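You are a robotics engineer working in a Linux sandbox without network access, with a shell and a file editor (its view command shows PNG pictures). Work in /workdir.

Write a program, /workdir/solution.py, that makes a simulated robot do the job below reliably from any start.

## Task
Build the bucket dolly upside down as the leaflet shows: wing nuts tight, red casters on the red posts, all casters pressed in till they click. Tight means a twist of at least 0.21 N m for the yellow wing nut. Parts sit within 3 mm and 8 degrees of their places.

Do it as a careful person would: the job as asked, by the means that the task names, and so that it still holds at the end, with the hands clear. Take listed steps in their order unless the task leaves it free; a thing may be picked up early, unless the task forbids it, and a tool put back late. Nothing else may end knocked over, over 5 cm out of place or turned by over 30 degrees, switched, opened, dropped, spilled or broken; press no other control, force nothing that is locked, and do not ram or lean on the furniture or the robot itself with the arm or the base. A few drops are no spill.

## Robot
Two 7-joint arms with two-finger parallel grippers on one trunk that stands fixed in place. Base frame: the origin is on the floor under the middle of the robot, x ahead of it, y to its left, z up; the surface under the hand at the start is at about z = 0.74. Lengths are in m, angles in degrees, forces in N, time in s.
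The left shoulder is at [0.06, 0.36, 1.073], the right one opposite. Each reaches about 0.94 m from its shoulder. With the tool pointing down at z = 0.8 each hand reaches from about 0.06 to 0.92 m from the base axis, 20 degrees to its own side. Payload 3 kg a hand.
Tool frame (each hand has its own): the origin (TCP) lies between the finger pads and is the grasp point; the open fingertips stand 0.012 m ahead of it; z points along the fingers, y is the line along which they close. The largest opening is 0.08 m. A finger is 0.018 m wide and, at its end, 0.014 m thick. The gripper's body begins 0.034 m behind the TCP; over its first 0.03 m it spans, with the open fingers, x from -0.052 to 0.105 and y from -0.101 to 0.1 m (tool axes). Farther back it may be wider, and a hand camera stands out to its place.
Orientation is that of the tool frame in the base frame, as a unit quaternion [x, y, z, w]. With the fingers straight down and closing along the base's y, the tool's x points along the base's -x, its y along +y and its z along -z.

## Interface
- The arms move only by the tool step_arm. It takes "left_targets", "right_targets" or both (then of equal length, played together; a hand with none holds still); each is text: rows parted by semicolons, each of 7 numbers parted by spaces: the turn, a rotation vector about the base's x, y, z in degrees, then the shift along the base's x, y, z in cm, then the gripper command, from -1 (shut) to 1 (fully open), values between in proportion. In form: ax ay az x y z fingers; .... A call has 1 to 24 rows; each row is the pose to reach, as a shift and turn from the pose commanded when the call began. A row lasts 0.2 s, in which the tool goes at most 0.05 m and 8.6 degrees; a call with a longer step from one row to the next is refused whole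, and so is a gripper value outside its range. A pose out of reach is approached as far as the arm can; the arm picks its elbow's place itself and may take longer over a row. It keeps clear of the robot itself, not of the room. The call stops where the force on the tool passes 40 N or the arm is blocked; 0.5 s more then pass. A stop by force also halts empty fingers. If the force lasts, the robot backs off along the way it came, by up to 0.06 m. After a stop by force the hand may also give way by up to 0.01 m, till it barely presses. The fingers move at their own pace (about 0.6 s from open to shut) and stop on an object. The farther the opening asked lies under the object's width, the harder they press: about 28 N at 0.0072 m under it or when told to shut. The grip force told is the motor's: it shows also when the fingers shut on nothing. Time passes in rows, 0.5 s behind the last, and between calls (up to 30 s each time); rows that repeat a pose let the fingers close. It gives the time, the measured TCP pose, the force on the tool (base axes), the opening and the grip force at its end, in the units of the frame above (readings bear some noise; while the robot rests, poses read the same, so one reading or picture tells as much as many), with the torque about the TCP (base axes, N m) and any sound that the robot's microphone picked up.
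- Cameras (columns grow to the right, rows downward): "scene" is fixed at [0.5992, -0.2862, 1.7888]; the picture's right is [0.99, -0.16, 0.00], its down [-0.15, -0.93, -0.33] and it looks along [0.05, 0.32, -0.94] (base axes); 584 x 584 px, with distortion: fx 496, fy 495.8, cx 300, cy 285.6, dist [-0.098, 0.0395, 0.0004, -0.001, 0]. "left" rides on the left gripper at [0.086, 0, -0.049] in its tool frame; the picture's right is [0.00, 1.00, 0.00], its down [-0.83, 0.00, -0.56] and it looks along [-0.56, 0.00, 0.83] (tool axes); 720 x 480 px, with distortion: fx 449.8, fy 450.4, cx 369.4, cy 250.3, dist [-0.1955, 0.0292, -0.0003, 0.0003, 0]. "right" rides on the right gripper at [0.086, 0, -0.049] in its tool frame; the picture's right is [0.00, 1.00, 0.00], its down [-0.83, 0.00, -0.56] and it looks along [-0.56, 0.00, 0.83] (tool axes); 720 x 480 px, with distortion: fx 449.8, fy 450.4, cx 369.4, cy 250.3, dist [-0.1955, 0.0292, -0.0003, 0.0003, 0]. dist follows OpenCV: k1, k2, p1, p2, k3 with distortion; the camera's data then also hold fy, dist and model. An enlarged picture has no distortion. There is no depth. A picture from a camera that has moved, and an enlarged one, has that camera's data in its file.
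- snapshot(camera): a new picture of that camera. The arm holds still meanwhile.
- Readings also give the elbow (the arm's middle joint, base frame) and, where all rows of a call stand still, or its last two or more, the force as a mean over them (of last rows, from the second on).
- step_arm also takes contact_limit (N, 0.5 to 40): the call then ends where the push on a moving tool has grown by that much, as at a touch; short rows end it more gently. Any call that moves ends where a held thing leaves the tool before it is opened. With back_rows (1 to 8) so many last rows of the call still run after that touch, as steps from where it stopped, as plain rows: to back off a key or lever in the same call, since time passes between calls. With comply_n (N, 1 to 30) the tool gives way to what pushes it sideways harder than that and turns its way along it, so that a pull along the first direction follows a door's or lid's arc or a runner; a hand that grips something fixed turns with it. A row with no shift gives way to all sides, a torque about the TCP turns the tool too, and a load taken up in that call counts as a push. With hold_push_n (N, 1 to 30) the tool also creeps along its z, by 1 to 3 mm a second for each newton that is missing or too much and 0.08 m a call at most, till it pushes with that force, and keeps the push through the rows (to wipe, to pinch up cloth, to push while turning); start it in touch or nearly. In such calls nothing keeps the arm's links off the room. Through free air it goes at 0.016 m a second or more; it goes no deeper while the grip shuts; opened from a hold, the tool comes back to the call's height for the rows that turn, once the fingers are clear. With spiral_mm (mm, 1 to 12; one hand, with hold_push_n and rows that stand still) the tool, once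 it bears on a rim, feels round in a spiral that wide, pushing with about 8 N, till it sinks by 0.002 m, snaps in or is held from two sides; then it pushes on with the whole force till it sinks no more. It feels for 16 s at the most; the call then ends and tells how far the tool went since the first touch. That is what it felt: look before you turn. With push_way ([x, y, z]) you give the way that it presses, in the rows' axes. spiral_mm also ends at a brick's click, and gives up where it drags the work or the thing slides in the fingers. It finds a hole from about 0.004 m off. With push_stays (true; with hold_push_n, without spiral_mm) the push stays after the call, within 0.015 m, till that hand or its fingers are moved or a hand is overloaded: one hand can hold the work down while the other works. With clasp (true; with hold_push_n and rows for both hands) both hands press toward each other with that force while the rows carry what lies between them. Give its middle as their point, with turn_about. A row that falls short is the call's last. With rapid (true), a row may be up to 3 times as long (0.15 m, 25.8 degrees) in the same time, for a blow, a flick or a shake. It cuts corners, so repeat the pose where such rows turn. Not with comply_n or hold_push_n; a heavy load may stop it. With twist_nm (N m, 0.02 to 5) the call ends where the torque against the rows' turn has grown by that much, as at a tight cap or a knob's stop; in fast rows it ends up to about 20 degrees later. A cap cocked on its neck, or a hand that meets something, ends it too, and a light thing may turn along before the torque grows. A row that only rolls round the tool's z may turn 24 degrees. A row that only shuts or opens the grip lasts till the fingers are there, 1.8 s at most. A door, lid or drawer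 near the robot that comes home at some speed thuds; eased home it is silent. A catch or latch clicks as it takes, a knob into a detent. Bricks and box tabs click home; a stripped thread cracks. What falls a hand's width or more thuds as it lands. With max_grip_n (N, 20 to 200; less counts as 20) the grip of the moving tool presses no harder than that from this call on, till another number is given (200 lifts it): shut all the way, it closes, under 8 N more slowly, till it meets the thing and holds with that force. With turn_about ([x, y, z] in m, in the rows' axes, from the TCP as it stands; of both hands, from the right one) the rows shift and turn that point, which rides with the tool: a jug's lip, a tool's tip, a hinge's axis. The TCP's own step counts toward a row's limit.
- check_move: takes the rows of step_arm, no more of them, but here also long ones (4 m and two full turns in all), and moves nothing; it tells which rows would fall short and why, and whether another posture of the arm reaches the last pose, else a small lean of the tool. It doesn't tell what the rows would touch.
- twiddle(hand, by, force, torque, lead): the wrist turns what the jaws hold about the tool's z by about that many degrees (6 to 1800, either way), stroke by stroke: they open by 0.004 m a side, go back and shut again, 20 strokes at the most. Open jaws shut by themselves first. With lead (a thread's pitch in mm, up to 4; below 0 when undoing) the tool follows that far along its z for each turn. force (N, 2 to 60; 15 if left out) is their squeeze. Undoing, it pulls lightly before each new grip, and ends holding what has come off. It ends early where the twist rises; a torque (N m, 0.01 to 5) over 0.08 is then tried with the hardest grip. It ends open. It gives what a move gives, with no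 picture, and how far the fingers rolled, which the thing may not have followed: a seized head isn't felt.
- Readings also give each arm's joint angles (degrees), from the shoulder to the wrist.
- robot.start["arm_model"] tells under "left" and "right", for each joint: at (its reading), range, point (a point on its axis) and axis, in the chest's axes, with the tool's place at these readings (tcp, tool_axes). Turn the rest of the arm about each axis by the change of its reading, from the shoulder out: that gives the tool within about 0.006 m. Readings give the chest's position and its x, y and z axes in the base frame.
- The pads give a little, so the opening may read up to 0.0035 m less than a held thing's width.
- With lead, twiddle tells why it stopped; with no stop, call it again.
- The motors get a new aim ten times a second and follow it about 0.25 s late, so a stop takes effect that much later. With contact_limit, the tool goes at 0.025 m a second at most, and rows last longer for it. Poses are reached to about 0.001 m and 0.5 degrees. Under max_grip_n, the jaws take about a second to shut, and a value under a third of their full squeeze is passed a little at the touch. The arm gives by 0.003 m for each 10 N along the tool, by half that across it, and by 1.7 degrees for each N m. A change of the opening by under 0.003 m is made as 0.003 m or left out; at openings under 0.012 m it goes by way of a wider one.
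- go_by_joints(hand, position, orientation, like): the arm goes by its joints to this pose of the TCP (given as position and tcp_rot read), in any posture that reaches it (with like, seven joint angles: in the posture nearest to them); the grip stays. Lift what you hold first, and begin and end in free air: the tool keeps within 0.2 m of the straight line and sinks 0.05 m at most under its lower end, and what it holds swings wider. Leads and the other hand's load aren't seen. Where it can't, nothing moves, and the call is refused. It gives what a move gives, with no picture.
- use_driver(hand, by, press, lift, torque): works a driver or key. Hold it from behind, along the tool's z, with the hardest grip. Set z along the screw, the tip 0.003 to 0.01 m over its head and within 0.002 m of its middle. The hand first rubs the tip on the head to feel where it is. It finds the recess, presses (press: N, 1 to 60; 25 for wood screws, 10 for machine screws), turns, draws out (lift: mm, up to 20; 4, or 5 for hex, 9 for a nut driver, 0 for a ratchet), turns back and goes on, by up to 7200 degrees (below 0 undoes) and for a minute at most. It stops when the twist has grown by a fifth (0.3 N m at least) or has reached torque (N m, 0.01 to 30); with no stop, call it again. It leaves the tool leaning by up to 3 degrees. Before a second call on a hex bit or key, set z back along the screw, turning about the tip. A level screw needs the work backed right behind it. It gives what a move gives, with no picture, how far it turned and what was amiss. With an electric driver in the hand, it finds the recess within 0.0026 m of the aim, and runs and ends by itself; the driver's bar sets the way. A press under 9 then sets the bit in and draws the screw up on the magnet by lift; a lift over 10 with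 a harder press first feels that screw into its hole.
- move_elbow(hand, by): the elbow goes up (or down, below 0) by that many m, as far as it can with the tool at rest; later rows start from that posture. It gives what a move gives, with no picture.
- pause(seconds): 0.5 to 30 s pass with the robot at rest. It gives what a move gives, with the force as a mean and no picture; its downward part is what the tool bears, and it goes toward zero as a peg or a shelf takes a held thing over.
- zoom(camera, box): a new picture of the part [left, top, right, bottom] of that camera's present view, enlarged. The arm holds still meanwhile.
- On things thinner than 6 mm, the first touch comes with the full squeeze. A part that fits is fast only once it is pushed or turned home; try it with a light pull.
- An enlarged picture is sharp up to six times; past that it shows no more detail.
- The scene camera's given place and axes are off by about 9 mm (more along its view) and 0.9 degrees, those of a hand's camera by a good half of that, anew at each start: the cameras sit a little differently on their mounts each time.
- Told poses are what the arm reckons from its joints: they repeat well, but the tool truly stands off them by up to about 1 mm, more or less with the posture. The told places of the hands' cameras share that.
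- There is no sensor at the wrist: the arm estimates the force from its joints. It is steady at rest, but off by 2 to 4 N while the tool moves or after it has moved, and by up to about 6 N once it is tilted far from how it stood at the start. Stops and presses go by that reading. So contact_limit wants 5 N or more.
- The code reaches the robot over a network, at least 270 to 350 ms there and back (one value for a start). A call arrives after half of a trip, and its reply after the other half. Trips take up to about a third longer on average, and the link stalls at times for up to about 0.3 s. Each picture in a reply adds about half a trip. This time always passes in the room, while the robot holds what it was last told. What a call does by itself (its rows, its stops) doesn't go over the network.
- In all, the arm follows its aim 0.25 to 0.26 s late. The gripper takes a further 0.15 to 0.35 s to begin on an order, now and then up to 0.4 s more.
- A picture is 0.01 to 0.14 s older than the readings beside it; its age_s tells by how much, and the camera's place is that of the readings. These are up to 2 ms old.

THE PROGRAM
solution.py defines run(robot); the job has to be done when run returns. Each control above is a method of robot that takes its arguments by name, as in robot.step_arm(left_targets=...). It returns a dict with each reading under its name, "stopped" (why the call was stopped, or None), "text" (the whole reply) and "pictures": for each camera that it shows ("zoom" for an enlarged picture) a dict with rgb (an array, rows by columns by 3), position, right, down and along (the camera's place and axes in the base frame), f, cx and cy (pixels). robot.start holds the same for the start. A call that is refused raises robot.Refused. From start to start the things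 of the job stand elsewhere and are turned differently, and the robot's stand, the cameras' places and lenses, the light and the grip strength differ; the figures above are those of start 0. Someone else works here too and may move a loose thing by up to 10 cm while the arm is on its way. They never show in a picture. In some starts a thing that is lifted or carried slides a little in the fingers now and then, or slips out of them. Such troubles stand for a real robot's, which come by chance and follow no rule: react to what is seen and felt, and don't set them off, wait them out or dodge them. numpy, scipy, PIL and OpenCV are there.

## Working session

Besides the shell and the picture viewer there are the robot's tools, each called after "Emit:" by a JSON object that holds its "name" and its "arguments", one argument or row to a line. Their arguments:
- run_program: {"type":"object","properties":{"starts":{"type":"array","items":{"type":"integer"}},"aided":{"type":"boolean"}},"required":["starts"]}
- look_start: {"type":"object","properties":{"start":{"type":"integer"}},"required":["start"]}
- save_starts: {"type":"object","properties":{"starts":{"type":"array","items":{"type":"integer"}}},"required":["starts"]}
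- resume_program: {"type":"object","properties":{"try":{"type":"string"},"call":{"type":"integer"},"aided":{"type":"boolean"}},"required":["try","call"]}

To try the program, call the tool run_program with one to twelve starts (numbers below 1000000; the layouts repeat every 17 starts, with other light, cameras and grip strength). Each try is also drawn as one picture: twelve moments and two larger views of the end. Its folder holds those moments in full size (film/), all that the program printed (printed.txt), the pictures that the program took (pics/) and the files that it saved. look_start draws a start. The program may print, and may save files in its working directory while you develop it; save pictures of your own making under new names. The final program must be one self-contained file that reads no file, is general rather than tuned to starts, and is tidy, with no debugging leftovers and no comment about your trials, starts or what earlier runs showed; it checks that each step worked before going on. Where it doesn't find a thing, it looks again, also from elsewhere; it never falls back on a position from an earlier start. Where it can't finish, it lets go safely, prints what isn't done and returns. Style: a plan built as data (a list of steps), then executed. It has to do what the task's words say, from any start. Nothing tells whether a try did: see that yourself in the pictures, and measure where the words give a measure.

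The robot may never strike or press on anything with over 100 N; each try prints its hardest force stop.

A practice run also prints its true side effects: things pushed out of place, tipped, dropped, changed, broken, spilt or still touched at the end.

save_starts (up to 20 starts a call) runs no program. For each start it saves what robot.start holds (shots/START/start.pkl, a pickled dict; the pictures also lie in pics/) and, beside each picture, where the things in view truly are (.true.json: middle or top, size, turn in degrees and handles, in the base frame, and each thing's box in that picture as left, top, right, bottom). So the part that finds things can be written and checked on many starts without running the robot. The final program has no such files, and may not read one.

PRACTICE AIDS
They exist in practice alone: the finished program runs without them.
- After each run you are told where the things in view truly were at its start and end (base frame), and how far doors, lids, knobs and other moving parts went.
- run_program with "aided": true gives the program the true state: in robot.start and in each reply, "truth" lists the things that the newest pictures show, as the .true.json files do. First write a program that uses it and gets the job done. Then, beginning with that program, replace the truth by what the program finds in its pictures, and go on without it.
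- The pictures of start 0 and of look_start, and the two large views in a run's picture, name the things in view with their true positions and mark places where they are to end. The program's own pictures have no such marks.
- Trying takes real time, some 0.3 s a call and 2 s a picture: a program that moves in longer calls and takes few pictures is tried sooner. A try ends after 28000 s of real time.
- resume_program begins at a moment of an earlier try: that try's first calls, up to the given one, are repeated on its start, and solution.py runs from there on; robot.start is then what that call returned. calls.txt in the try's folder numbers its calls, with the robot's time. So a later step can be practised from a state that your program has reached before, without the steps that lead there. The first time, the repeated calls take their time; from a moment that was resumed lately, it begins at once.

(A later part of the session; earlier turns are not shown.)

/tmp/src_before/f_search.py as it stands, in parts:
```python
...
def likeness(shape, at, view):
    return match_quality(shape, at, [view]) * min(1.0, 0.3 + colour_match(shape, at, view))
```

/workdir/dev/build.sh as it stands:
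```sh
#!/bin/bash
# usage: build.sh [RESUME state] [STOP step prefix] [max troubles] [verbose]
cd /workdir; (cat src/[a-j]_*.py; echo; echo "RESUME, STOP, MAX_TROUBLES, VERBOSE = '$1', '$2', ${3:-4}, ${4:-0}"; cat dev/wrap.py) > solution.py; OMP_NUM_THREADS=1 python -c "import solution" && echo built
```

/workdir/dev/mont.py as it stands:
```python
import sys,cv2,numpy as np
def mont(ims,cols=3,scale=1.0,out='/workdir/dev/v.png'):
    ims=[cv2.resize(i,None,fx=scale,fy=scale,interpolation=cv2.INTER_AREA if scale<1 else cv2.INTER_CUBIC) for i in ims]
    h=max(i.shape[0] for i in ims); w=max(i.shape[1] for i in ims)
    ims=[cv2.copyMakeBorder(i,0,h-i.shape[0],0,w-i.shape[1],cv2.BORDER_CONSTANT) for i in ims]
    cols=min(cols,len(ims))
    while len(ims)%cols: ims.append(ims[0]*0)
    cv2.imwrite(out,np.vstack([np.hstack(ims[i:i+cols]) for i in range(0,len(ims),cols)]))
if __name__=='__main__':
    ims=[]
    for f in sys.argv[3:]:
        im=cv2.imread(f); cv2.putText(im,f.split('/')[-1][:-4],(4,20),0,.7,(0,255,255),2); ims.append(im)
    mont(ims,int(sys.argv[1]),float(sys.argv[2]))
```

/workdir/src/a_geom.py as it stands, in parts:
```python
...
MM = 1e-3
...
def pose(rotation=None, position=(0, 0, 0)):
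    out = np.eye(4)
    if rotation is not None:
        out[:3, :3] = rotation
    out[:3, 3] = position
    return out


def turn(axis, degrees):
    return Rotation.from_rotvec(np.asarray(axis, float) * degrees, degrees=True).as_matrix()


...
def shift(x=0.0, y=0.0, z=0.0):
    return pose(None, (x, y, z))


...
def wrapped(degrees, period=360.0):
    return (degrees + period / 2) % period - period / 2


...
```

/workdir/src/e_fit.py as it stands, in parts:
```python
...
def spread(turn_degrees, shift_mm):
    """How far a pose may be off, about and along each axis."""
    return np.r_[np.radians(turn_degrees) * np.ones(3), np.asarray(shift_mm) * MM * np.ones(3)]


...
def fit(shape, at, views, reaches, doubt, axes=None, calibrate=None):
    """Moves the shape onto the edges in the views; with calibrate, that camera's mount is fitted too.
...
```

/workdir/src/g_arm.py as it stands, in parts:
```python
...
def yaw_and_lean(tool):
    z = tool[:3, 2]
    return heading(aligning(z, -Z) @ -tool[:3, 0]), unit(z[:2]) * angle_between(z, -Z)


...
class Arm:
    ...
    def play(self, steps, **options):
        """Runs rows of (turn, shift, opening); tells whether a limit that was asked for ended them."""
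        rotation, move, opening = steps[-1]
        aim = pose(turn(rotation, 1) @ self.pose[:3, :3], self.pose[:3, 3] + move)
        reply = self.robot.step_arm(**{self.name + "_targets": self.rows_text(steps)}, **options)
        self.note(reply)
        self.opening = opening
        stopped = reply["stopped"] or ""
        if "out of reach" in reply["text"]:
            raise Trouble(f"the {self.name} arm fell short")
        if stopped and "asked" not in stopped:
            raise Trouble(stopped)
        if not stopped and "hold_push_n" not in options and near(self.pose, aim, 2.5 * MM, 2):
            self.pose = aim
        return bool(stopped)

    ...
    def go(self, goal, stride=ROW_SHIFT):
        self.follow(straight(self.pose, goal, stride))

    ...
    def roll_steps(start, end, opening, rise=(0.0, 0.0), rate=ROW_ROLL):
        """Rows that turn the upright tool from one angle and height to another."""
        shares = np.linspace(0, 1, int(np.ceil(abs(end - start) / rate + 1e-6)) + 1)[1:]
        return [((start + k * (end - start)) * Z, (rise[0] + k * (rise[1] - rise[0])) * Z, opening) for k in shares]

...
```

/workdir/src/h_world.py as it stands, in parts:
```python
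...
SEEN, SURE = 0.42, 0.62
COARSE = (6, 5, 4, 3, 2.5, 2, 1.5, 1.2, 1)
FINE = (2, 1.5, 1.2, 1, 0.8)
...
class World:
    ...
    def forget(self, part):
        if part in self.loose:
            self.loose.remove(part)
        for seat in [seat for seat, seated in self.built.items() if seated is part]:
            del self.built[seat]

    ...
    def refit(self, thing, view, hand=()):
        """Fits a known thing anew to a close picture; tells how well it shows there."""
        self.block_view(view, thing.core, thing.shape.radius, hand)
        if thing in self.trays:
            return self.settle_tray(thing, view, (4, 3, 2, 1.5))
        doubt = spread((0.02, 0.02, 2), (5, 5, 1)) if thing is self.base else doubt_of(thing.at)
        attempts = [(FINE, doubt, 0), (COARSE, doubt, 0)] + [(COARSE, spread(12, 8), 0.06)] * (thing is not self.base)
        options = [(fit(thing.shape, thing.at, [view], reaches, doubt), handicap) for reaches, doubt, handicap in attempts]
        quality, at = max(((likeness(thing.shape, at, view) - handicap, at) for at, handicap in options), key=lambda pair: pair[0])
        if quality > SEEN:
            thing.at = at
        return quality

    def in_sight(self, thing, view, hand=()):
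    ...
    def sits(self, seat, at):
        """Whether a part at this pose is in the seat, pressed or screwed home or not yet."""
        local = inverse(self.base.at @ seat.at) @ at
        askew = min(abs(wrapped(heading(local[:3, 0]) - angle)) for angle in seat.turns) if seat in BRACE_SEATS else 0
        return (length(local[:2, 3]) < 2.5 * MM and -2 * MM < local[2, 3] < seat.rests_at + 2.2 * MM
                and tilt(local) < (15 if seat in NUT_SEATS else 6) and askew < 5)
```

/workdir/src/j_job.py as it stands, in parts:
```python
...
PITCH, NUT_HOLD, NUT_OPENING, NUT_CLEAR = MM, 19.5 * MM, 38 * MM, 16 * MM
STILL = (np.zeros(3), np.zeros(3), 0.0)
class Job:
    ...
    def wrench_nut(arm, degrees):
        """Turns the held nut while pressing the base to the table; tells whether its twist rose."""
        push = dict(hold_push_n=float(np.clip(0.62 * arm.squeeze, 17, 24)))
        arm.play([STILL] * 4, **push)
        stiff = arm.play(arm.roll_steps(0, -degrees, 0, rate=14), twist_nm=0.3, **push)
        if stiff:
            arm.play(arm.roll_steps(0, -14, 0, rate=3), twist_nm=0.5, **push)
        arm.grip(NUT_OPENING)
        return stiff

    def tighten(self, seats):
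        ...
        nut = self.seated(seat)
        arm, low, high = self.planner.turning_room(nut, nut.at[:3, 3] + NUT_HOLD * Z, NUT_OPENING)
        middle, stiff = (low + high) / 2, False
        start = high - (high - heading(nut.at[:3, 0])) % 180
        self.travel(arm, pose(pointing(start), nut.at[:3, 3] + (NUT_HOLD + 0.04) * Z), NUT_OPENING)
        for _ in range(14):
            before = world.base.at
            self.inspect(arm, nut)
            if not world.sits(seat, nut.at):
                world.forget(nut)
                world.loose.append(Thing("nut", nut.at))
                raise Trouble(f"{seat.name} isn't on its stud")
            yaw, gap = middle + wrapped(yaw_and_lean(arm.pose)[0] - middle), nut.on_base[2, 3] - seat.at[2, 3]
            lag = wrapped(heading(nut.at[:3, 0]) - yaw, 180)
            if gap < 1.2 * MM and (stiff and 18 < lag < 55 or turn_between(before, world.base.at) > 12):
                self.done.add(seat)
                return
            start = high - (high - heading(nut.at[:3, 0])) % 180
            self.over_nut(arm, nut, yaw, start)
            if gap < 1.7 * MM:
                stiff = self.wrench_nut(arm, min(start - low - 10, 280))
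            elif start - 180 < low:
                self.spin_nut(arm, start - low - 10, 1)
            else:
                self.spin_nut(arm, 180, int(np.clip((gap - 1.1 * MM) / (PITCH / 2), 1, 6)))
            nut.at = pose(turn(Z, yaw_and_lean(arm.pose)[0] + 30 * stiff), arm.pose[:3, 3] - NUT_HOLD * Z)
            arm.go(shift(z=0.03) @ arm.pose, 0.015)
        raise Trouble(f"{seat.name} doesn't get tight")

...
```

Emit:
{"name": "resume_program", "arguments": {
  "try": "runs/017_start8",
  "call": 93,
  "aided": true
}}

```text
start 8: the program ran to its end; ended at 539 s after 133 calls; force stops 1, the hardest at 40 N; side effects: dolly nut1 is still touched; picture: runs/018_start8/film.png
truly, at the start (base frame, m): dolly base middle [0.806, 0.065, 0.773], turned -88.0 degrees; three-armed brace middle [0.86, 0.346, 0.755], turned -1.0 degrees; white caster socket middle [0.65, 0.37, 0.76], turned -90.0 degrees; white caster socket middle [0.65, 0.32, 0.76], turned -90.0 degrees; white caster socket middle [0.65, 0.27, 0.76], turned -90.0 degrees; white caster socket middle [0.686, 0.425, 0.756], turned -113.0 degrees; white caster socket middle [0.762, 0.319, 0.76], turned 20.0 degrees; yellow wing nut middle [0.754, 0.392, 0.753], turned -167.0 degrees; yellow wing nut middle [0.741, 0.433, 0.749], turned -57.0 degrees; yellow wing nut middle [0.755, 0.27, 0.753], turned 0.0 degrees; grey caster middle [0.652, -0.198, 0.791], turned -90.0 degrees; red caster middle [0.731, -0.212, 0.766], turned 111.0 degrees; grey caster middle [0.802, -0.267, 0.756], turned 57.0 degrees; grey caster middle [0.844, -0.198, 0.791], turned -90.0 degrees; red caster middle [0.851, -0.125, 0.759], turned -90.0 degrees; teal caster tray middle [0.78, -0.195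, 0.757], turned -90.0 degrees
truly, at the end (base frame, m): dolly base middle [0.721, 0.103, 0.773], turned -97.0 degrees; three-armed brace middle [0.702, 0.118, 0.787], turned 24.0 degrees; white caster socket middle [0.65, 0.37, 0.76], turned -90.0 degrees; white caster socket middle [0.65, 0.32, 0.76], turned -90.0 degrees; white caster socket middle [0.65, 0.27, 0.76], turned -90.0 degrees; white caster socket middle [0.686, 0.425, 0.756], turned -113.0 degrees; white caster socket middle [0.762, 0.319, 0.76], turned 20.0 degrees; yellow wing nut middle [0.765, 0.097, 0.791], turned 150.0 degrees; yellow wing nut middle [0.685, 0.157, 0.791], turned -88.0 degrees; yellow wing nut middle [0.673, 0.058, 0.797], turned -37.0 degrees; grey caster middle [0.652, -0.198, 0.791], turned -90.0 degrees; red caster middle [0.73, -0.213, 0.76], turned 113.0 degrees; grey caster middle [0.802, -0.267, 0.756], turned 57.0 degrees; grey caster middle [0.844, -0.198, 0.791], turned -90.0 degrees; red caster middle [0.851, -0.125, 0.759], turned -90.0 degrees; grey socket tray middle [0.78, 0.32, 0.748], turned -90.0 degrees
tighten the wing nuts: the left hand was held up
tighten the wing nuts: the left hand was held up
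tighten the wing nuts: wing nut 2 isn't on its stud
tighten the wing nuts: stopped in row 3 (left hand): the force on the tool passed its limit at 40 N (the readings are from after the stop); the commanded pose is now the measured one
```

```bash
cd /workdir; cut -c1-250 runs/018_start8/log.txt | sed 's/; the commanded pose is now the measured one//' | grep -v "zoom\|snapshot" | sed -n '1,140p'
```

```text
== tighten the wing nuts [call 93, t 0, real 319, cpu 1]
  room left -215 85
    #94 step l 18 {}   p [0.7519, 0.1081, 0.8472] yaw 17.9 F [-1.5, 0.7, 0.5] Tz -0.06 w 0.0389
  review base:0.87 socket t:0.61 | base [693.2, 106.2, 739.3] yaw -87.9 tilt 0.0 [1s]
  seen nut q 0.78 [752.1, 108.4, 787.2] yaw 17.1 tilt 0.3 err [0.1, 0.4, -0.6] t0 hand yaw 17.7
  sits wing nut 1 True [-0.1, 0.9, 6.3] yaw 105.0 tilt 0.3
    #96 step l 2 {}   p [0.7531, 0.1081, 0.823] yaw 17.2 F [-1.4, 1.0, -0.1] Tz 0.07 w 0.0389
    #97 step l 4 {'contact_limit': 8.0}   p [0.7531, 0.1082, 0.8069] yaw 17.2 F [-0.7, 0.8, 1.2] Tz 0.19 w 0.0389
    #98 step l 1 {}   p [0.753, 0.1082, 0.8068] yaw 17.2 F [-1.0, 1.0, 1.5] Tz 0.2 w 0.0148
    #99 step l 18 {}   p [0.7535, 0.1084, 0.8064] yaw 17.5 F [-0.9, 0.4, -0.2] Tz 0.14 w 0.0148
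    #100 step l 18 {}   p [0.7531, 0.1084, 0.806] yaw 17.4 F [-0.7, -0.1, 0.0] Tz 0.12 w 0.0148
    #101 step l 18 {}   p [0.753, 0.1085, 0.8058] yaw 17.2 F [-1.0, 0.4, 1.2] Tz 0.11 w 0.0148
    #102 step l 18 {}   p [0.753, 0.1081, 0.8053] yaw 17.1 F [0.2, -0.5, -0.5] Tz 0.16 w 0.0148
    #103 step l 18 {}   p [0.753, 0.1085, 0.8045] yaw 17.4 F [0.4, 0.5, 0.0] Tz 0.27 w 0.0144
    #104 step l 9 {}   p [0.753, 0.1086, 0.804] yaw -162.5 F [-0.3, 0.2, 0.9] Tz 0.18 w 0.0385
    #105 step l 3 {}   p [0.7538, 0.1083, 0.8341] yaw -162.5 F [-1.2, 0.4, 0.6] Tz 0.12 w 0.0385
  review base:0.75 | base [693.9, 108.0, 739.5] yaw -89.9 tilt 0.0 [0s]
  seen nut q 0.85 [751.0, 107.7, 784.5] yaw -155.0 tilt 0.2 err [-1.0, -0.3, -1.3] t0 hand yaw -162.5
  sits wing nut 1 True [0.3, -0.9, 3.4] yaw -65.0 tilt 0.2
    #107 step l 9 {}   p [0.753, 0.1077, 0.834] yaw 25.2 F [0.2, 0.0, 0.9] Tz 0.03 w 0.0385
    #108 step l 2 {}   p [0.751, 0.1074, 0.8204] yaw 24.7 F [0.3, 1.0, -0.4] Tz 0.07 w 0.0385
    #109 step l 4 {'contact_limit': 8.0}   p [0.7512, 0.1076, 0.8047] yaw 24.7 F [0.1, -0.1, 0.9] Tz 0.21 w 0.0385
    #110 step l 1 {}   p [0.7512, 0.1076, 0.8044] yaw 24.7 F [0.3, -0.3, 0.9] Tz 0.19 w 0.0148
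    #111 step l 18 {}   p [0.7507, 0.1076, 0.8032] yaw 25.0 F [0.4, 1.8, 0.3] Tz 0.16 w 0.0148
    #112 step l 18 {}   p [0.7517, 0.1076, 0.8042] yaw 25.0 F [1.0, -0.4, 0.4] Tz 0.19 w 0.0144
    #113 step l 18 {}   p [0.751, 0.1078, 0.8027] yaw 25.0 F [0.3, 0.3, 0.1] Tz 0.26 w 0.0144
    #114 step l 9 {}   p [0.7508, 0.1078, 0.8023] yaw -155.2 F [-0.3, -0.7, 0.5] Tz 0.09 w 0.0374
    #115 step l 3 {}   p [0.751, 0.1078, 0.8328] yaw -155.0 F [-0.7, 1.0, 0.1] Tz 0.28 w 0.0374
  review base:0.76 | base [693.3, 108.4, 739.4] yaw -90.8 tilt 0.0 [0s]
  seen nut q 0.84 [750.5, 107.3, 782.6] yaw -146.9 tilt 0.2 err [-1.5, 0.3, -1.3] t0 hand yaw -155.1
  sits wing nut 1 True [0.3, -0.8, 1.5] yaw -56.1 tilt 0.2
    #117 step l 9 {}   p [0.7505, 0.1078, 0.8321] yaw 33.2 F [1.0, 0.5, 1.1] Tz 0.07 w 0.0374
    #118 step l 2 {}   p [0.7511, 0.1068, 0.8184] yaw 33.0 F [1.1, 0.7, 0.2] Tz 0.21 w 0.0374
    #119 step l 4 {'contact_limit': 8.0}   p [0.7509, 0.1068, 0.8018] yaw 33.0 F [-0.4, 0.3, 1.9] Tz 0.3 w 0.0374
    #120 step l 1 {}   p [0.751, 0.1069, 0.8021] yaw 33.0 F [0.2, -0.2, 1.9] Tz 0.31 w 0.0148
    #121 step l 4 {'hold_push_n': 24.0}   p [0.7518, 0.1067, 0.8021] yaw 33.0 F [-7.5, 1.6, 22.5] Tz 0.27 w 0.0148
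    #122 step l 18 {'twist_nm': 0.3, 'hold_push_n': 24.0}   p [0.7545, 0.1058, 0.8014] yaw 155.0 F [-0.5, 2.2, 24.7] Tz 0.28 w 0.0148
    #123 step l 1 {}   p [0.7547, 0.1056, 0.8012] yaw 155.0 F [-0.4, -0.1, -0.1] Tz 0.23 w 0.0377
    #124 step l 3 {}   p [0.7509, 0.1071, 0.8172] yaw 155.0 F [0.0, -0.1, 1.4] Tz -0.02 w 0.0377
  TROUBLE the left hand was held up
== get clear [call 124, t 304, real 541, cpu 3]
    #125 step l 1 {}   p [0.751, 0.1072, 0.817] yaw 155.0 F [-0.1, 0.0, 1.4] Tz -0.01 w 0.0377
    #126 step l 4 {}   p [0.7506, 0.1071, 0.8671] yaw 155.0 F [-0.7, 0.7, -0.9] Tz 0.27 w 0.0377
== find the parts [call 126, t 307, real 545, cpu 3]
    #127 step l 16 {}   p [0.5251, 0.3787, 0.9735] yaw -77.3 F [-0.5, 0.2, 0.3] Tz 0.01 w 0.0377
    #128 step l 16 {}   p [0.2996, 0.6501, 1.0799] yaw 50.2 F [0.7, 1.8, 0.5] Tz 0.07 w 0.0377
    #129 go_b l 1 {'hand': 'left', 'like': [-29.0, -32.8, -19.6, 147.4, -11.6, 64.4, 9.3]}   p [0.3005, 0.6498, 1.0801] yaw 50.1 F [0.1, -0.1, 1.1] Tz 0.23 w 0.0377
== tighten the wing nuts [call 133, t 318, real 577, cpu 12]
  room left -215 85
    #134 step l 17 {}   p [0.7543, 0.1065, 0.8418] yaw -23.5 F [-0.4, 0.9, 0.6] Tz 0.17 w 0.0377
  review base:0.84 | base [695.8, 107.3, 739.2] yaw -91.3 tilt 0.0 [0s]
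  seen nut q 0.85 [754.0, 105.8, 781.8] yaw 155.8 tilt 0.2 err [0.1, -0.2, -1.0] t0 hand yaw -23.6
  sits wing nut 1 True [0.3, 0.3, 1.0] yaw -112.9 tilt 0.2
    #136 step l 2 {}   p [0.7548, 0.1051, 0.8175] yaw -24.1 F [0.1, 0.7, 1.0] Tz 0.3 w 0.0377
    #137 step l 4 {'contact_limit': 8.0}   p [0.7542, 0.1049, 0.8018] yaw -24.1 F [0.3, 0.6, 1.7] Tz 0.26 w 0.0377
    #138 step l 1 {}   p [0.7544, 0.1051, 0.8019] yaw -24.1 F [1.1, 1.3, 1.5] Tz 0.25 w 0.0148
    #139 step l 4 {'hold_push_n': 24.0}   p [0.7559, 0.104, 0.8019] yaw -24.1 F [-5.6, 2.6, 22.2] Tz 0.3 w 0.0148
    #140 step l 13 {'twist_nm': 0.3, 'hold_push_n': 24.0}   p [0.7573, 0.1038, 0.8012] yaw 155.3 F [-1.8, 1.1, 23.1] Tz 0.16 w 0.0144
    #141 step l 1 {}   p [0.7576, 0.1037, 0.8003] yaw 155.2 F [-0.4, -0.4, 0.7] Tz -0.04 w 0.0374
    #142 step l 3 {}   p [0.7545, 0.1045, 0.8172] yaw 154.7 F [0.5, 0.5, -0.1] Tz 0.01 w 0.0374
  TROUBLE the left hand was held up
== get clear [call 142, t 348, real 638, cpu 13]
    #143 step l 1 {}   p [0.7544, 0.1043, 0.8169] yaw 154.7 F [0.4, 0.4, 0.0] Tz 0.0 w 0.0374
    #144 step l 4 {}   p [0.754, 0.1042, 0.8672] yaw 154.7 F [0.5, 1.2, -0.2] Tz 0.01 w 0.0374
== find the parts [call 144, t 350, real 642, cpu 13]
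    #145 step l 16 {}   p [0.5267, 0.377, 0.973] yaw -77.5 F [-1.2, -0.9, -0.2] Tz 0.12 w 0.0374
    #146 step l 16 {}   p [0.2996, 0.6502, 1.0801] yaw 50.1 F [1.3, 0.1, 1.3] Tz 0.22 w 0.0374
    #147 go_b l 1 {'hand': 'left', 'like': [-29.0, -32.8, -19.6, 147.4, -11.6, 64.4, 9.3]}   p [0.2999, 0.6503, 1.0798] yaw 50.1 F [-0.4, 0.3, 1.8] Tz 0.03 w 0.0374
== tighten the wing nuts [call 151, t 361, real 675, cpu 22]
  room left -215 85
    #152 step l 17 {}   p [0.76, 0.1006, 0.8416] yaw -25.4 F [-1.6, -0.3, 0.8] Tz 0.04 w 0.0374
  review base:0.86 | base [698.9, 106.3, 739.6] yaw -91.8 tilt 0.0 [0s]
  seen nut q 0.51 [756.9, 104.5, 782.1] yaw 157.7 tilt 0.0 err [-0.2, 0.5, 0.3] t0 hand yaw -25.3
  sits wing nut 1 True [0.0, -0.0, 0.9] yaw -110.5 tilt 0.1
    #154 step l 1 {}   p [0.7607, 0.1014, 0.8421] yaw -22.3 F [0.3, -0.7, -0.1] Tz -0.03 w 0.0374
    #155 step l 2 {}   p [0.7576, 0.1036, 0.8172] yaw -22.4 F [0.1, 0.0, -0.2] Tz 0.18 w 0.0374
    #156 step l 4 {'contact_limit': 8.0}   p [0.7576, 0.1037, 0.8015] yaw -22.4 F [-0.7, 0.3, 2.4] Tz 0.27 w 0.0374
    #157 step l 1 {}   p [0.7575, 0.1038, 0.8012] yaw -22.4 F [-1.0, 0.0, 2.0] Tz 0.28 w 0.0144
    #158 step l 4 {'hold_push_n': 24.0}   p [0.7586, 0.1032, 0.8012] yaw -22.4 F [-9.9, 3.9, 24.5] Tz 0.24 w 0.0144
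    #159 step l 14 {'twist_nm': 0.3, 'hold_push_n': 24.0} stopped in row 3 (left hand): the torque grew by the amount asked  p [0.7602, 0.1021, 0.801] yaw -49.3 F [-1.7, -0.1, 3.3] Tz 0.0 w 0.0148
    #160 step l 5 {'twist_nm': 0.5, 'hold_push_n': 24.0} stopped in row 3 (left hand): the torque grew by the amount asked  p [0.7617, 0.1016, 0.801] yaw -53.3 F [1.0, -0.1, 0.7] Tz 0.19 w 0.0148
    #161 step l 1 {}   p [0.7626, 0.1019, 0.8008] yaw -53.3 F [0.1, 1.0, 0.8] Tz 0.25 w 0.0377
    #162 step l 3 {}   p [0.7622, 0.1017, 0.8316] yaw -53.3 F [-1.6, 0.8, -1.0] Tz -0.01 w 0.0377
  review base:0.86 | base [702.0, 107.1, 739.5] yaw -93.2 tilt 0.0 [0s]
  seen nut q 0.87 [760.5, 103.2, 781.4] yaw -26.6 tilt 0.1 err [0.4, 0.2, -0.4] t0 hand yaw -53.3
  sits wing nut 1 True [0.7, 0.6, 0.3] yaw 66.5 tilt 0.1
== tighten the wing nuts [call 163, t 390, real 725, cpu 24]
  room left -213 87
    #164 step l 3 {}   p [0.6757, 0.1574, 0.8473] yaw -62.9 F [-0.4, 0.2, 0.1] Tz 0.09 w 0.0377
  review base:0.74 | base [701.7, 107.2, 739.6] yaw -93.3 tilt 0.0 [1s]
  seen nut q 0.87 [675.7, 158.7, 787.9] yaw 117.1 tilt 0.3 err [-0.3, 0.7, 0.0] t0 hand yaw -63.0
  sits wing nut 2 True [0.3, 0.1, 6.7] yaw -149.6 tilt 0.3
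    #166 step l 2 {}   p [0.6758, 0.1588, 0.8236] yaw -63.0 F [-0.6, 1.0, 1.3] Tz 0.17 w 0.0377
    #167 step l 4 {'contact_limit': 8.0}   p [0.6765, 0.158, 0.8081] yaw -62.9 F [-1.9, -0.4, 1.8] Tz 0.36 w 0.0377
    #168 step l 1 {}   p [0.6765, 0.158, 0.8082] yaw -63.0 F [-1.8, -0.2, 2.2] Tz 0.37 w 0.0148
    #169 step l 8 {}   p [0.6766, 0.1587, 0.8078] yaw 156.7 F [0.3, 0.8, 2.3] Tz 0.08 w 0.0377
    #170 step l 3 {}   p [0.6763, 0.1585, 0.8372] yaw 156.8 F [-0.6, 0.1, 1.3] Tz 0.19 w 0.0377
  review base:0.83 socket t:0.31 socket:0.83 socket:0.86 socket:0.82 | base [702.3, 106.5, 739.6] yaw -93.6 tilt 0.0 [1s]
  seen nut q 0.89 [676.1, 158.8, 787.5] yaw 157.3 tilt 0.4 err [-0.8, 0.7, -0.3] t0 hand yaw 156.7
  sits wing nut 2 True [-0.3, -0.4, 6.3] yaw -109.1 tilt 0.4
    #172 step l 8 {}   p [0.677, 0.1587, 0.838] yaw -22.3 F [0.1, 0.8, -0.1] Tz 0.23 w 0.0377
    #173 step l 2 {}   p [0.6766, 0.1582, 0.824] yaw -22.7 F [0.1, 0.5, 1.5] Tz 0.23 w 0.0377
    #174 step l 4 {'contact_limit': 8.0}   p [0.6774, 0.1586, 0.808] yaw -22.7 F [-0.4, 0.7, 0.0] Tz 0.22 w 0.0377
    #175 step l 1 {}   p [0.6772, 0.1585, 0.8077] yaw -22.7 F [-0.7, 0.2, -0.4] Tz 0.26 w 0.0148
    #176 step l 18 {}   p [0.6773, 0.1588, 0.8073] yaw -22.7 F [-0.5, -0.4, -0.5] Tz 0.07 w 0.0148
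    #177 step l 18 {}   p [0.6773, 0.1585, 0.8069] yaw -22.5 F [0.0, -1.2, 1.7] Tz 0.19 w 0.0148
    #178 step l 18 {}   p [0.6768, 0.1588, 0.806] yaw -22.6 F [-0.4, 0.6, 0.8] Tz 0.0 w 0.0148
    #179 step l 18 {}   p [0.6771, 0.159, 0.8055] yaw -22.7 F [-0.9, -0.6, 0.6] Tz 0.2 w 0.0148
    #180 step l 18 {}   p [0.6767, 0.1582, 0.8055] yaw -22.8 F [-0.6, -0.2, 1.0] Tz 0.23 w 0.0148
    #181 step l 9 {}   p [0.6771, 0.1584, 0.8048] yaw 157.2 F [-0.6, -0.2, 0.5] Tz 0.19 w 0.0377
    #182 step l 3 {}   p [0.6768, 0.1585, 0.834] yaw 157.2 F [-0.7, 0.4, 1.8] Tz 0.02 w 0.0377
  review base:0.83 socket t:0.30 socket:0.86 socket:0.87 socket:0.85 | base [702.2, 106.4, 739.5] yaw -94.1 tilt 0.0 [1s]
  seen nut q 0.88 [676.7, 158.8, 784.5] yaw 157.5 tilt 0.4 err [-0.3, 0.8, -0.4] t0 hand yaw 157.2
  sits wing nut 2 True [-0.2, -0.3, 3.4] yaw -108.4 tilt 0.4
    #184 step l 8 {}   p [0.677, 0.1587, 0.8344] yaw -22.3 F [-0.3, 1.2, -0.1] Tz 0.16 w 0.0377
    #185 step l 2 {}   p [0.6773, 0.1593, 0.8203] yaw -22.5 F [0.2, -0.1, 0.1] Tz 0.3 w 0.0377
    #186 step l 4 {'contact_limit': 8.0}   p [0.6773, 0.159, 0.8042] yaw -22.5 F [-0.8, 1.2, -0.5] Tz 0.36 w 0.0377
    #187 step l 1 {}   p [0.6773, 0.159, 0.8044] yaw -22.5 F [-0.6, 0.3, -0.7] Tz 0.34 w 0.0148
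    #188 step l 18 {}   p [0.6782, 0.1585, 0.8042] yaw -22.3 F [1.6, 0.0, 1.9] Tz 0.14 w 0.0148
    #189 step l 18 {}   p [0.6771, 0.159, 0.8029] yaw -22.4 F [-0.8, 2.0, 0.3] Tz 0.24 w 0.0148
    #190 step l 18 {}   p [0.6776, 0.1585, 0.8033] yaw -22.3 F [-0.4, -1.2, 0.0] Tz 0.32 w 0.0144
    #191 step l 9 {}   p [0.6772, 0.1585, 0.8028] yaw 157.5 F [-0.4, 0.1, 0.1] Tz 0.32 w 0.0377
    #192 step l 3 {}   p [0.6774, 0.1588, 0.8324] yaw 157.5 F [-0.1, 0.0, 0.5] Tz -0.04 w 0.0377
  review base:0.57 socket:0.80 socket:0.87 socket:0.83 | base [702.7, 105.7, 739.7] yaw -93.9 tilt 0.0 [1s]
  seen nut q 0.87 [679.0, 159.0, 782.7] yaw 162.4 tilt 0.2 err [-1.0, -0.0, -0.1] t0 hand yaw 157.5
  sits wing nut 2 True [-1.4, 1.7, 1.5] yaw -103.7 tilt 0.2
    #194 step l 9 {}   p [0.6776, 0.1591, 0.8328] yaw -17.1 F [-1.3, -1.6, 1.2] Tz 0.14 w 0.0377
    #195 step l 2 {}   p [0.679, 0.1589, 0.819] yaw -17.6 F [0.3, -0.5, 0.1] Tz 0.1 w 0.0377
    #196 step l 4 {'contact_limit': 8.0}   p [0.6789, 0.1589, 0.8023] yaw -17.6 F [0.6, 0.1, 1.4] Tz 0.16 w 0.0377
    #197 step l 1 {}   p [0.6789, 0.159, 0.8024] yaw -17.6 F [0.5, 0.1, 1.7] Tz 0.14 w 0.0148
    #198 step l 4 {'hold_push_n': 24.0}   p [0.6807, 0.1584, 0.8021] yaw -17.7 F [-6.8, 3.0, 24.4] Tz 0.07 w 0.0148
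    #199 step l 14 {'twist_nm': 0.3, 'hold_push_n': 24.0}   p [0.681, 0.1583, 0.801] yaw 156.9 F [-5.4, 3.2, 24.1] Tz 0.11 w 0.0148
    #200 step l 1 {}   p [0.6806, 0.1584, 0.8009] yaw 156.9 F [0.3, -0.4, 1.6] Tz 0.06 w 0.0377
    #201 step l 3 {}   p [0.6795, 0.1594, 0.8199] yaw 156.9 F [-0.7, 0.3, 0.4] Tz 0.07 w 0.0377
  review base:0.61 socket:0.80 socket:0.83 socket:0.83 | base [703.7, 105.2, 739.8] yaw -93.9 tilt 0.0 [1s]
  seen nut q 0.86 [679.7, 158.9, 781.8] yaw 157.8 tilt 0.3 err [-1.2, 0.9, -1.0] t0 hand yaw 156.9
  sits wing nut 2 True [-1.7, 1.4, 0.4] yaw -108.3 tilt 0.3
    #203 step l 9 {}   p [0.6801, 0.1587, 0.8199] yaw -21.8 F [0.5, 0.5, 1.4] Tz 0.13 w 0.0377
    #204 step l 2 {}   p [0.6806, 0.1586, 0.8178] yaw -22.3 F [-0.9, 0.0, 0.4] Tz 0.01 w 0.0377
    #205 step l 4 {'contact_limit': 8.0}   p [0.6807, 0.1585, 0.8015] yaw -22.3 F [0.0, 1.0, -0.7] Tz 0.08 w 0.0377
```

```bash
cd /workdir; cut -c1-250 runs/018_start8/log.txt | sed 's/; the commanded pose is now the measured one//' | grep -v "zoom\|snapshot" | sed -n '141,200p'; cd dev; OMP_NUM_THREADS=1 python mont.py 2 0.8 $(ls ../runs/018_start8/ov/*.jpg | tail -5 | head -3) ../runs/018_start8/ov/0153.jpg
```

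```text
    #206 step l 1 {}   p [0.6807, 0.1585, 0.8016] yaw -22.3 F [-0.1, 1.1, -0.5] Tz 0.09 w 0.0148
    #207 step l 4 {'hold_push_n': 24.0}   p [0.6823, 0.1579, 0.8012] yaw -22.3 F [-4.3, 2.5, 22.2] Tz 0.1 w 0.0148
    #208 step l 13 {'twist_nm': 0.3, 'hold_push_n': 24.0} stopped in row 5 (left hand): the torque grew by the amount asked  p [0.6818, 0.1575, 0.8011] yaw -67.2 F [0.7, -1.6, 0.7] Tz 0.34 w 0.0148
    #209 step l 5 {'twist_nm': 0.5, 'hold_push_n': 24.0}   p [0.684, 0.1572, 0.801] yaw -80.8 F [-6.2, 3.1, 23.2] Tz 0.3 w 0.0148
    #210 step l 1 {}   p [0.6839, 0.1573, 0.8009] yaw -80.9 F [-1.1, 0.2, 1.9] Tz 0.19 w 0.0377
    #211 step l 3 {}   p [0.6823, 0.1579, 0.8197] yaw -80.9 F [0.3, -1.0, 1.0] Tz 0.16 w 0.0377
  review base:0.46 | base [706.7, 105.1, 739.7] yaw -94.5 tilt 0.0 [0s]
  seen nut q 0.27 [687.5, 157.2, 781.4] yaw -51.3 tilt 0.0 err [3.5, -0.8, -0.4] t0 hand yaw -80.9
  sits wing nut 2 False [-0.3, 5.8, 0.1] yaw 43.2 tilt 0.0
  TROUBLE wing nut 2 isn't on its stud
== get clear [call 212, t 507, real 1032, cpu 31]
    #213 step l 1 {}   p [0.6824, 0.1579, 0.8197] yaw -80.9 F [0.3, -1.1, 1.0] Tz 0.2 w 0.0377
    #214 step l 4 {}   p [0.6822, 0.1584, 0.8701] yaw -80.8 F [-0.3, 0.8, 0.7] Tz 0.14 w 0.0377
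== find the parts [call 214, t 511, real 1037, cpu 31]
    #215 step l 17 {}   p [0.3001, 0.6496, 1.0805] yaw 49.9 F [-0.5, -1.0, 1.9] Tz 0.19 w 0.0377
  sits wing nut 2 True [0.4, 0.0, 0.2] yaw 18.8 tilt 0.1
  found in seat wing nut 2 [-49.8, -29.0, 41.8] yaw 18.8 tilt 0.1
== tighten the wing nuts [call 219, t 515, real 1063, cpu 38]
  room left -213 87
    #220 step l 16 {}   p [0.6853, 0.1584, 0.8419] yaw -78.1 F [-0.3, 0.6, 1.7] Tz -0.08 w 0.0377
  review base:0.75 | base [706.6, 104.8, 739.7] yaw -96.6 tilt 0.0 [0s]
  seen nut q 0.87 [683.5, 157.3, 781.6] yaw -77.4 tilt 0.2 err [-0.5, -0.7, -0.3] t0 hand yaw -78.1
  sits wing nut 2 True [0.8, -0.0, 0.3] yaw 19.2 tilt 0.2
    #222 step l 2 {}   p [0.6839, 0.1555, 0.817] yaw -77.7 F [0.2, -0.5, 0.5] Tz 0.0 w 0.0377
    #223 step l 4 {'contact_limit': 8.0}   p [0.6836, 0.1559, 0.8008] yaw -77.7 F [-1.6, -0.7, 1.3] Tz 0.03 w 0.0377
    #224 step l 1 {}   p [0.6836, 0.156, 0.801] yaw -77.7 F [-2.0, 0.5, 2.0] Tz 0.02 w 0.0148
    #225 step l 4 {'hold_push_n': 24.0}   p [0.6844, 0.1557, 0.8009] yaw -77.7 F [-7.4, 2.7, 23.7] Tz 0.01 w 0.0148
    #226 step l 9 {'twist_nm': 0.3, 'hold_push_n': 24.0} stopped in row 3 (left hand): the force on the tool passed its limit at 40 N (the readings are from after the   p [0.6841, 0.1543, 0.8012] yaw -105.5 F [-1.6, -1.4, 2.6] Tz -0.02 w 0.0144
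  TROUBLE stopped in row 3 (left hand): the force on the tool passed its limit at 40 N (the readings are from after the stop)
stopped
end [call 226, t 538, real 1105, cpu 39]
```

View /workdir/dev/v.png

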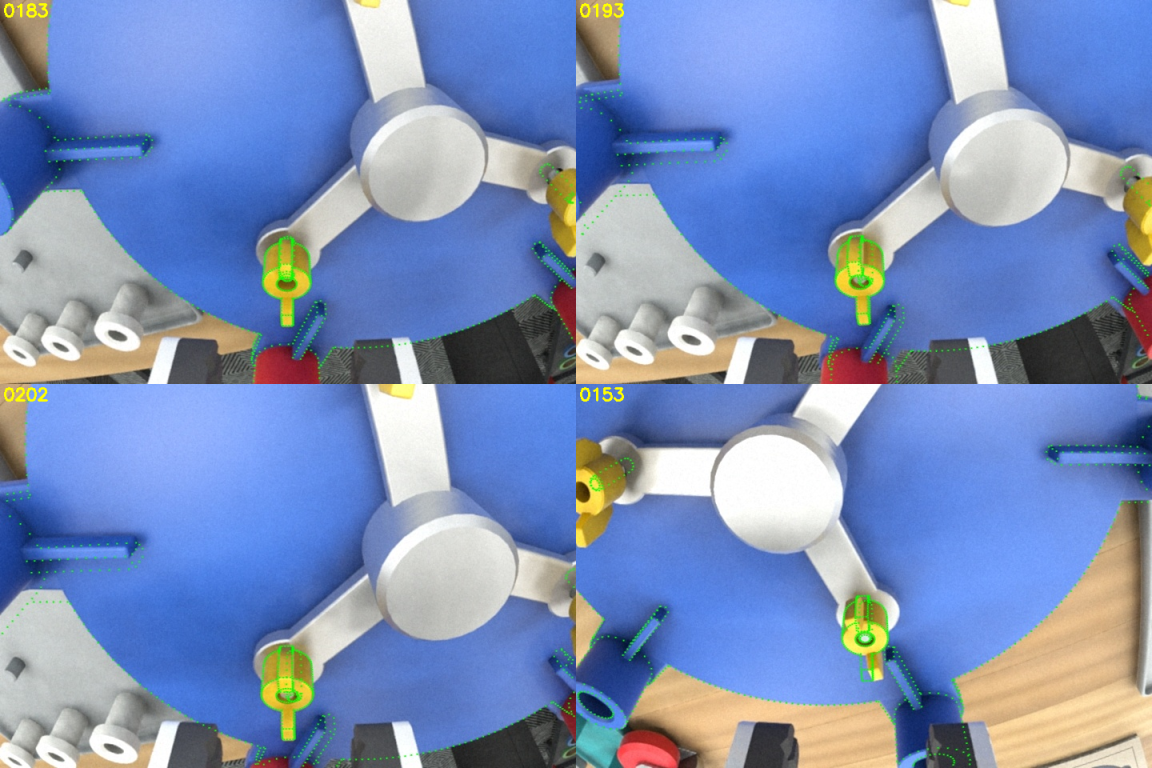

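```bash
cd /workdir; cat > dev/sub.py <<'E'
def sub(f,a,b,n=1):
    f='/workdir/'+f; s=open(f).read(); assert s.count(a)>=1,(f,a); open(f,'w').write(s.replace(a,b) if n==0 else s.replace(a,b,n))
E
cd dev; python - <<'E'
from sub import sub
sub('src/h_world.py','''        attempts = [(FINE, doubt, 0), (COARSE, doubt, 0)] + [(COARSE, spread(12, 8), 0.06)] * (thing is not self.base)
        options = [(fit(thing.shape, thing.at, [view], reaches, doubt), handicap) for reaches, doubt, handicap in attempts]
        quality, at = max(((likeness(thing.shape, at, view) - handicap, at) for at, handicap in options), key=lambda pair: pair[0])
        if quality > SEEN:
            thing.at = at
        return quality
''','''        attempts = [(0, FINE, doubt, 0), (0, COARSE, doubt, 0)] + [(0, COARSE, spread(12, 8), 0.06)] * (thing is not self.base)
        attempts += [(angle, COARSE, doubt, 0.03) for angle in ((-1.5, 1.5, -3.5, 3.5) if thing is self.base else (-20, 20, -40, 40))]
        quality, best = 0.0, thing.at
        for k, (angle, reaches, doubt, handicap) in enumerate(attempts):
            if k < 2 or quality < 0.76:
                at = fit(thing.shape, pose(turn(Z, angle) @ thing.at[:3, :3], thing.at[:3, 3]), [view], reaches, doubt)
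                quality, best = max((quality, best), (likeness(thing.shape, at, view) - handicap, at), key=lambda pair: pair[0])
        if quality > SEEN:
            thing.at = best
        return quality
''')
sub('src/j_job.py','''        push = dict(hold_push_n=float(np.clip(0.62 * arm.squeeze, 17, 24)))
        arm.play([STILL] * 4, **push)
        stiff = arm.play(arm.roll_steps(0, -degrees, 0, rate=14), twist_nm=0.3, **push)
        if stiff:
            arm.play(arm.roll_steps(0, -14, 0, rate=3), twist_nm=0.5, **push)
''','''        push = dict(hold_push_n=float(np.clip(0.6 * arm.squeeze, 17, 21)))
        arm.play([STILL] * 4, **push)
        stiff = arm.play(arm.roll_steps(0, -degrees, 0, rate=12), twist_nm=0.3, **push)
        if stiff:
            arm.play(arm.roll_steps(0, -14, 0, rate=3), twist_nm=0.5, **push)
''')
sub('src/j_job.py','''            if not world.sits(seat, nut.at):
                world.forget(nut)
''','''            gap = nut.on_base[2, 3] - seat.at[2, 3]
            if gap > 4 * MM and not world.sits(seat, nut.at):
                world.forget(nut)
''')
sub('src/j_job.py','''            yaw, gap = middle + wrapped(yaw_and_lean(arm.pose)[0] - middle), nut.on_base[2, 3] - seat.at[2, 3]
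''','''            yaw = middle + wrapped(yaw_and_lean(arm.pose)[0] - middle)
''')
sub('src/j_job.py','''            nut.at = pose(turn(Z, yaw_and_lean(arm.pose)[0] + 30 * stiff), arm.pose[:3, 3] - NUT_HOLD * Z)
            arm.go(shift(z=0.03) @ arm.pose, 0.015)
''','''            held = arm.pose[:3, 3] - NUT_HOLD * Z
            world.base.at = shift(*(held - nut.at[:3, 3])[:2]) @ world.base.at
            nut.at = pose(turn(Z, yaw_and_lean(arm.pose)[0] + 28 * stiff), held)
            arm.play([(np.zeros(3), height * Z, NUT_OPENING) for height in (0.022, 0.044)])
''')
sub('src/j_job.py','min(start - low - 10, 280)','min(start - low - 10, 270)')
sub('src/g_arm.py','''        if stopped and "asked" not in stopped:''','''        if stopped and "asked" not in stopped and "twist_nm" not in options:''')
E
./build.sh '' '' 3 0
```

```text
built
```

Emit:
{"name": "run_program", "arguments": {
  "starts": [1,8],
  "aided": true
}}

```text
start 1: the program ran to its end; ended at 885 s after 399 calls; force stops 0; side effects: dolly caster3 on the floor; dolly caster2 is still touched; picture: runs/019_start1/film.png
truly, at the start (base frame, m): dolly base middle [0.686, -0.046, 0.773], turned -91.0 degrees; three-armed brace middle [0.824, 0.211, 0.755], turned -92.0 degrees; white caster socket middle [0.757, 0.339, 0.756], turned 113.0 degrees; white caster socket middle [0.6, 0.268, 0.76], turned -158.0 degrees; white caster socket middle [0.613, 0.168, 0.76], turned -92.0 degrees; white caster socket middle [0.562, 0.336, 0.756], turned -92.0 degrees; white caster socket middle [0.622, 0.338, 0.756], turned 16.0 degrees; yellow wing nut middle [0.726, 0.287, 0.753], turned 0.0 degrees; yellow wing nut middle [0.735, 0.242, 0.753], turned -167.0 degrees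; yellow wing nut middle [0.718, 0.164, 0.753], turned -2.0 degrees; grey caster middle [0.603, -0.295, 0.791], turned -93.0 degrees; red caster middle [0.708, -0.38, 0.756], turned -144.0 degrees; grey caster middle [0.731, -0.302, 0.791], turned -93.0 degrees; grey caster middle [0.795, -0.306, 0.791], turned -93.0 degrees; red caster middle [0.859, -0.31, 0.791], turned -93.0 degrees; grey socket tray middle [0.744, 0.214, 0.748], turned -92.0 degrees
truly, at the end (base frame, m): dolly base middle [0.676, -0.066, 0.773], turned -100.0 degrees; three-armed brace middle [0.679, -0.067, 0.787], turned -100.0 degrees; white caster socket middle [0.684, -0.198, 0.798], turned 119.0 degrees; white caster socket middle [0.543, -0.124, 0.798], turned -166.0 degrees; white caster socket middle [0.797, -0.087, 0.798], turned -54.0 degrees; white caster socket middle [0.569, 0.032, 0.798], turned 18.0 degrees; yellow wing nut middle [0.627, -0.109, 0.791], turned -45.0 degrees; yellow wing nut middle [0.644, -0.01, 0.791], turned 50.0 degrees; yellow wing nut middle [0.721, -0.074, 0.791], turned -33.0 degrees; grey caster middle [0.795, -0.098, 0.833], turned -100.0 degrees; red caster middle [0.703, -0.384, 0.793], turned -156.0 degrees; grey caster middle [0.681, -0.209, 0.833], turned -100.0 degrees; grey caster middle [0.725, 0.044, 0.833], turned -100.0 degrees; red caster middle [0.748, 0.123, 0.016], turned -154.0 degrees; teal caster tray middle [0.731, -0.299, 0.757], turned -93.0 degrees; teal towel middle [0.698, -0.57, 0.759], its own corners [[0.714, -0.562, 0.741], [0.76, -0.649, 0.741], [0.715, -0.602, 0.791], [0.6, -0.473, 0.741]], 29% lying open
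tighten the wing nuts: the nut isn't where it was
drop the sockets into the posts: row 1 steps farther than a row can; nothing moved
stand the casters in the sockets, red on red: the red caster isn't where it was
stand the casters in the sockets, red on red: row 14 steps farther than a row can; nothing moved

start 8: the program ran to its end; ended at 833 s after 356 calls; force stops 0; side effects: dolly caster1 is still touched; picture: runs/019_start8/film.png
truly, at the start (base frame, m): dolly base middle [0.806, 0.065, 0.773], turned -88.0 degrees; three-armed brace middle [0.86, 0.346, 0.755], turned -1.0 degrees; white caster socket middle [0.65, 0.37, 0.76], turned -90.0 degrees; white caster socket middle [0.65, 0.32, 0.76], turned -90.0 degrees; white caster socket middle [0.65, 0.27, 0.76], turned -90.0 degrees; white caster socket middle [0.686, 0.425, 0.756], turned -113.0 degrees; white caster socket middle [0.762, 0.319, 0.76], turned 20.0 degrees; yellow wing nut middle [0.754, 0.392, 0.753], turned -167.0 degrees; yellow wing nut middle [0.741, 0.433, 0.749], turned -57.0 degrees; yellow wing nut middle [0.755, 0.27, 0.753], turned 0.0 degrees; grey caster middle [0.652, -0.198, 0.791], turned -90.0 degrees; red caster middle [0.731, -0.212, 0.766], turned 111.0 degrees; grey caster middle [0.802, -0.267, 0.756], turned 57.0 degrees; grey caster middle [0.844, -0.198, 0.791], turned -90.0 degrees; red caster middle [0.851, -0.125, 0.759], turned -90.0 degrees; teal caster tray middle [0.78, -0.195, 0.757], turned -90.0 degrees
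truly, at the end (base frame, m): dolly base middle [0.73, 0.095, 0.773], turned -100.0 degrees; three-armed brace middle [0.712, 0.111, 0.787], turned 20.0 degrees; white caster socket middle [0.736, -0.037, 0.798], turned -55.0 degrees; white caster socket middle [0.624, 0.194, 0.798], turned -57.0 degrees; white caster socket middle [0.781, 0.216, 0.798], turned -96.0 degrees; white caster socket middle [0.851, 0.074, 0.798], turned -109.0 degrees; white caster socket middle [0.596, 0.039, 0.798], turned 20.0 degrees; yellow wing nut middle [0.775, 0.087, 0.791], turned 150.0 degrees; yellow wing nut middle [0.698, 0.152, 0.791], turned -114.0 degrees; yellow wing nut middle [0.68, 0.053, 0.791], turned -76.0 degrees; grey caster middle [0.737, -0.048, 0.833], turned -85.0 degrees; red caster middle [0.73, -0.213, 0.76], turned 113.0 degrees; grey caster middle [0.802, -0.267, 0.755], turned 56.0 degrees; grey caster middle [0.84, 0.07, 0.833], turned -160.0 degrees; red caster middle [0.851, -0.125, 0.759], turned -90.0 degrees; teal caster tray middle [0.78, -0.195, 0.757], turned -90.0 degrees
drop the sockets into the posts: row 1 steps farther than a row can; nothing moved
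drop the sockets into the posts: row 15 steps farther than a row can; nothing moved
drop the sockets into the posts: row 16 steps farther than a row can; nothing moved
stand the casters in the sockets, red on red: the fingers met something on their way to the grey caster
```

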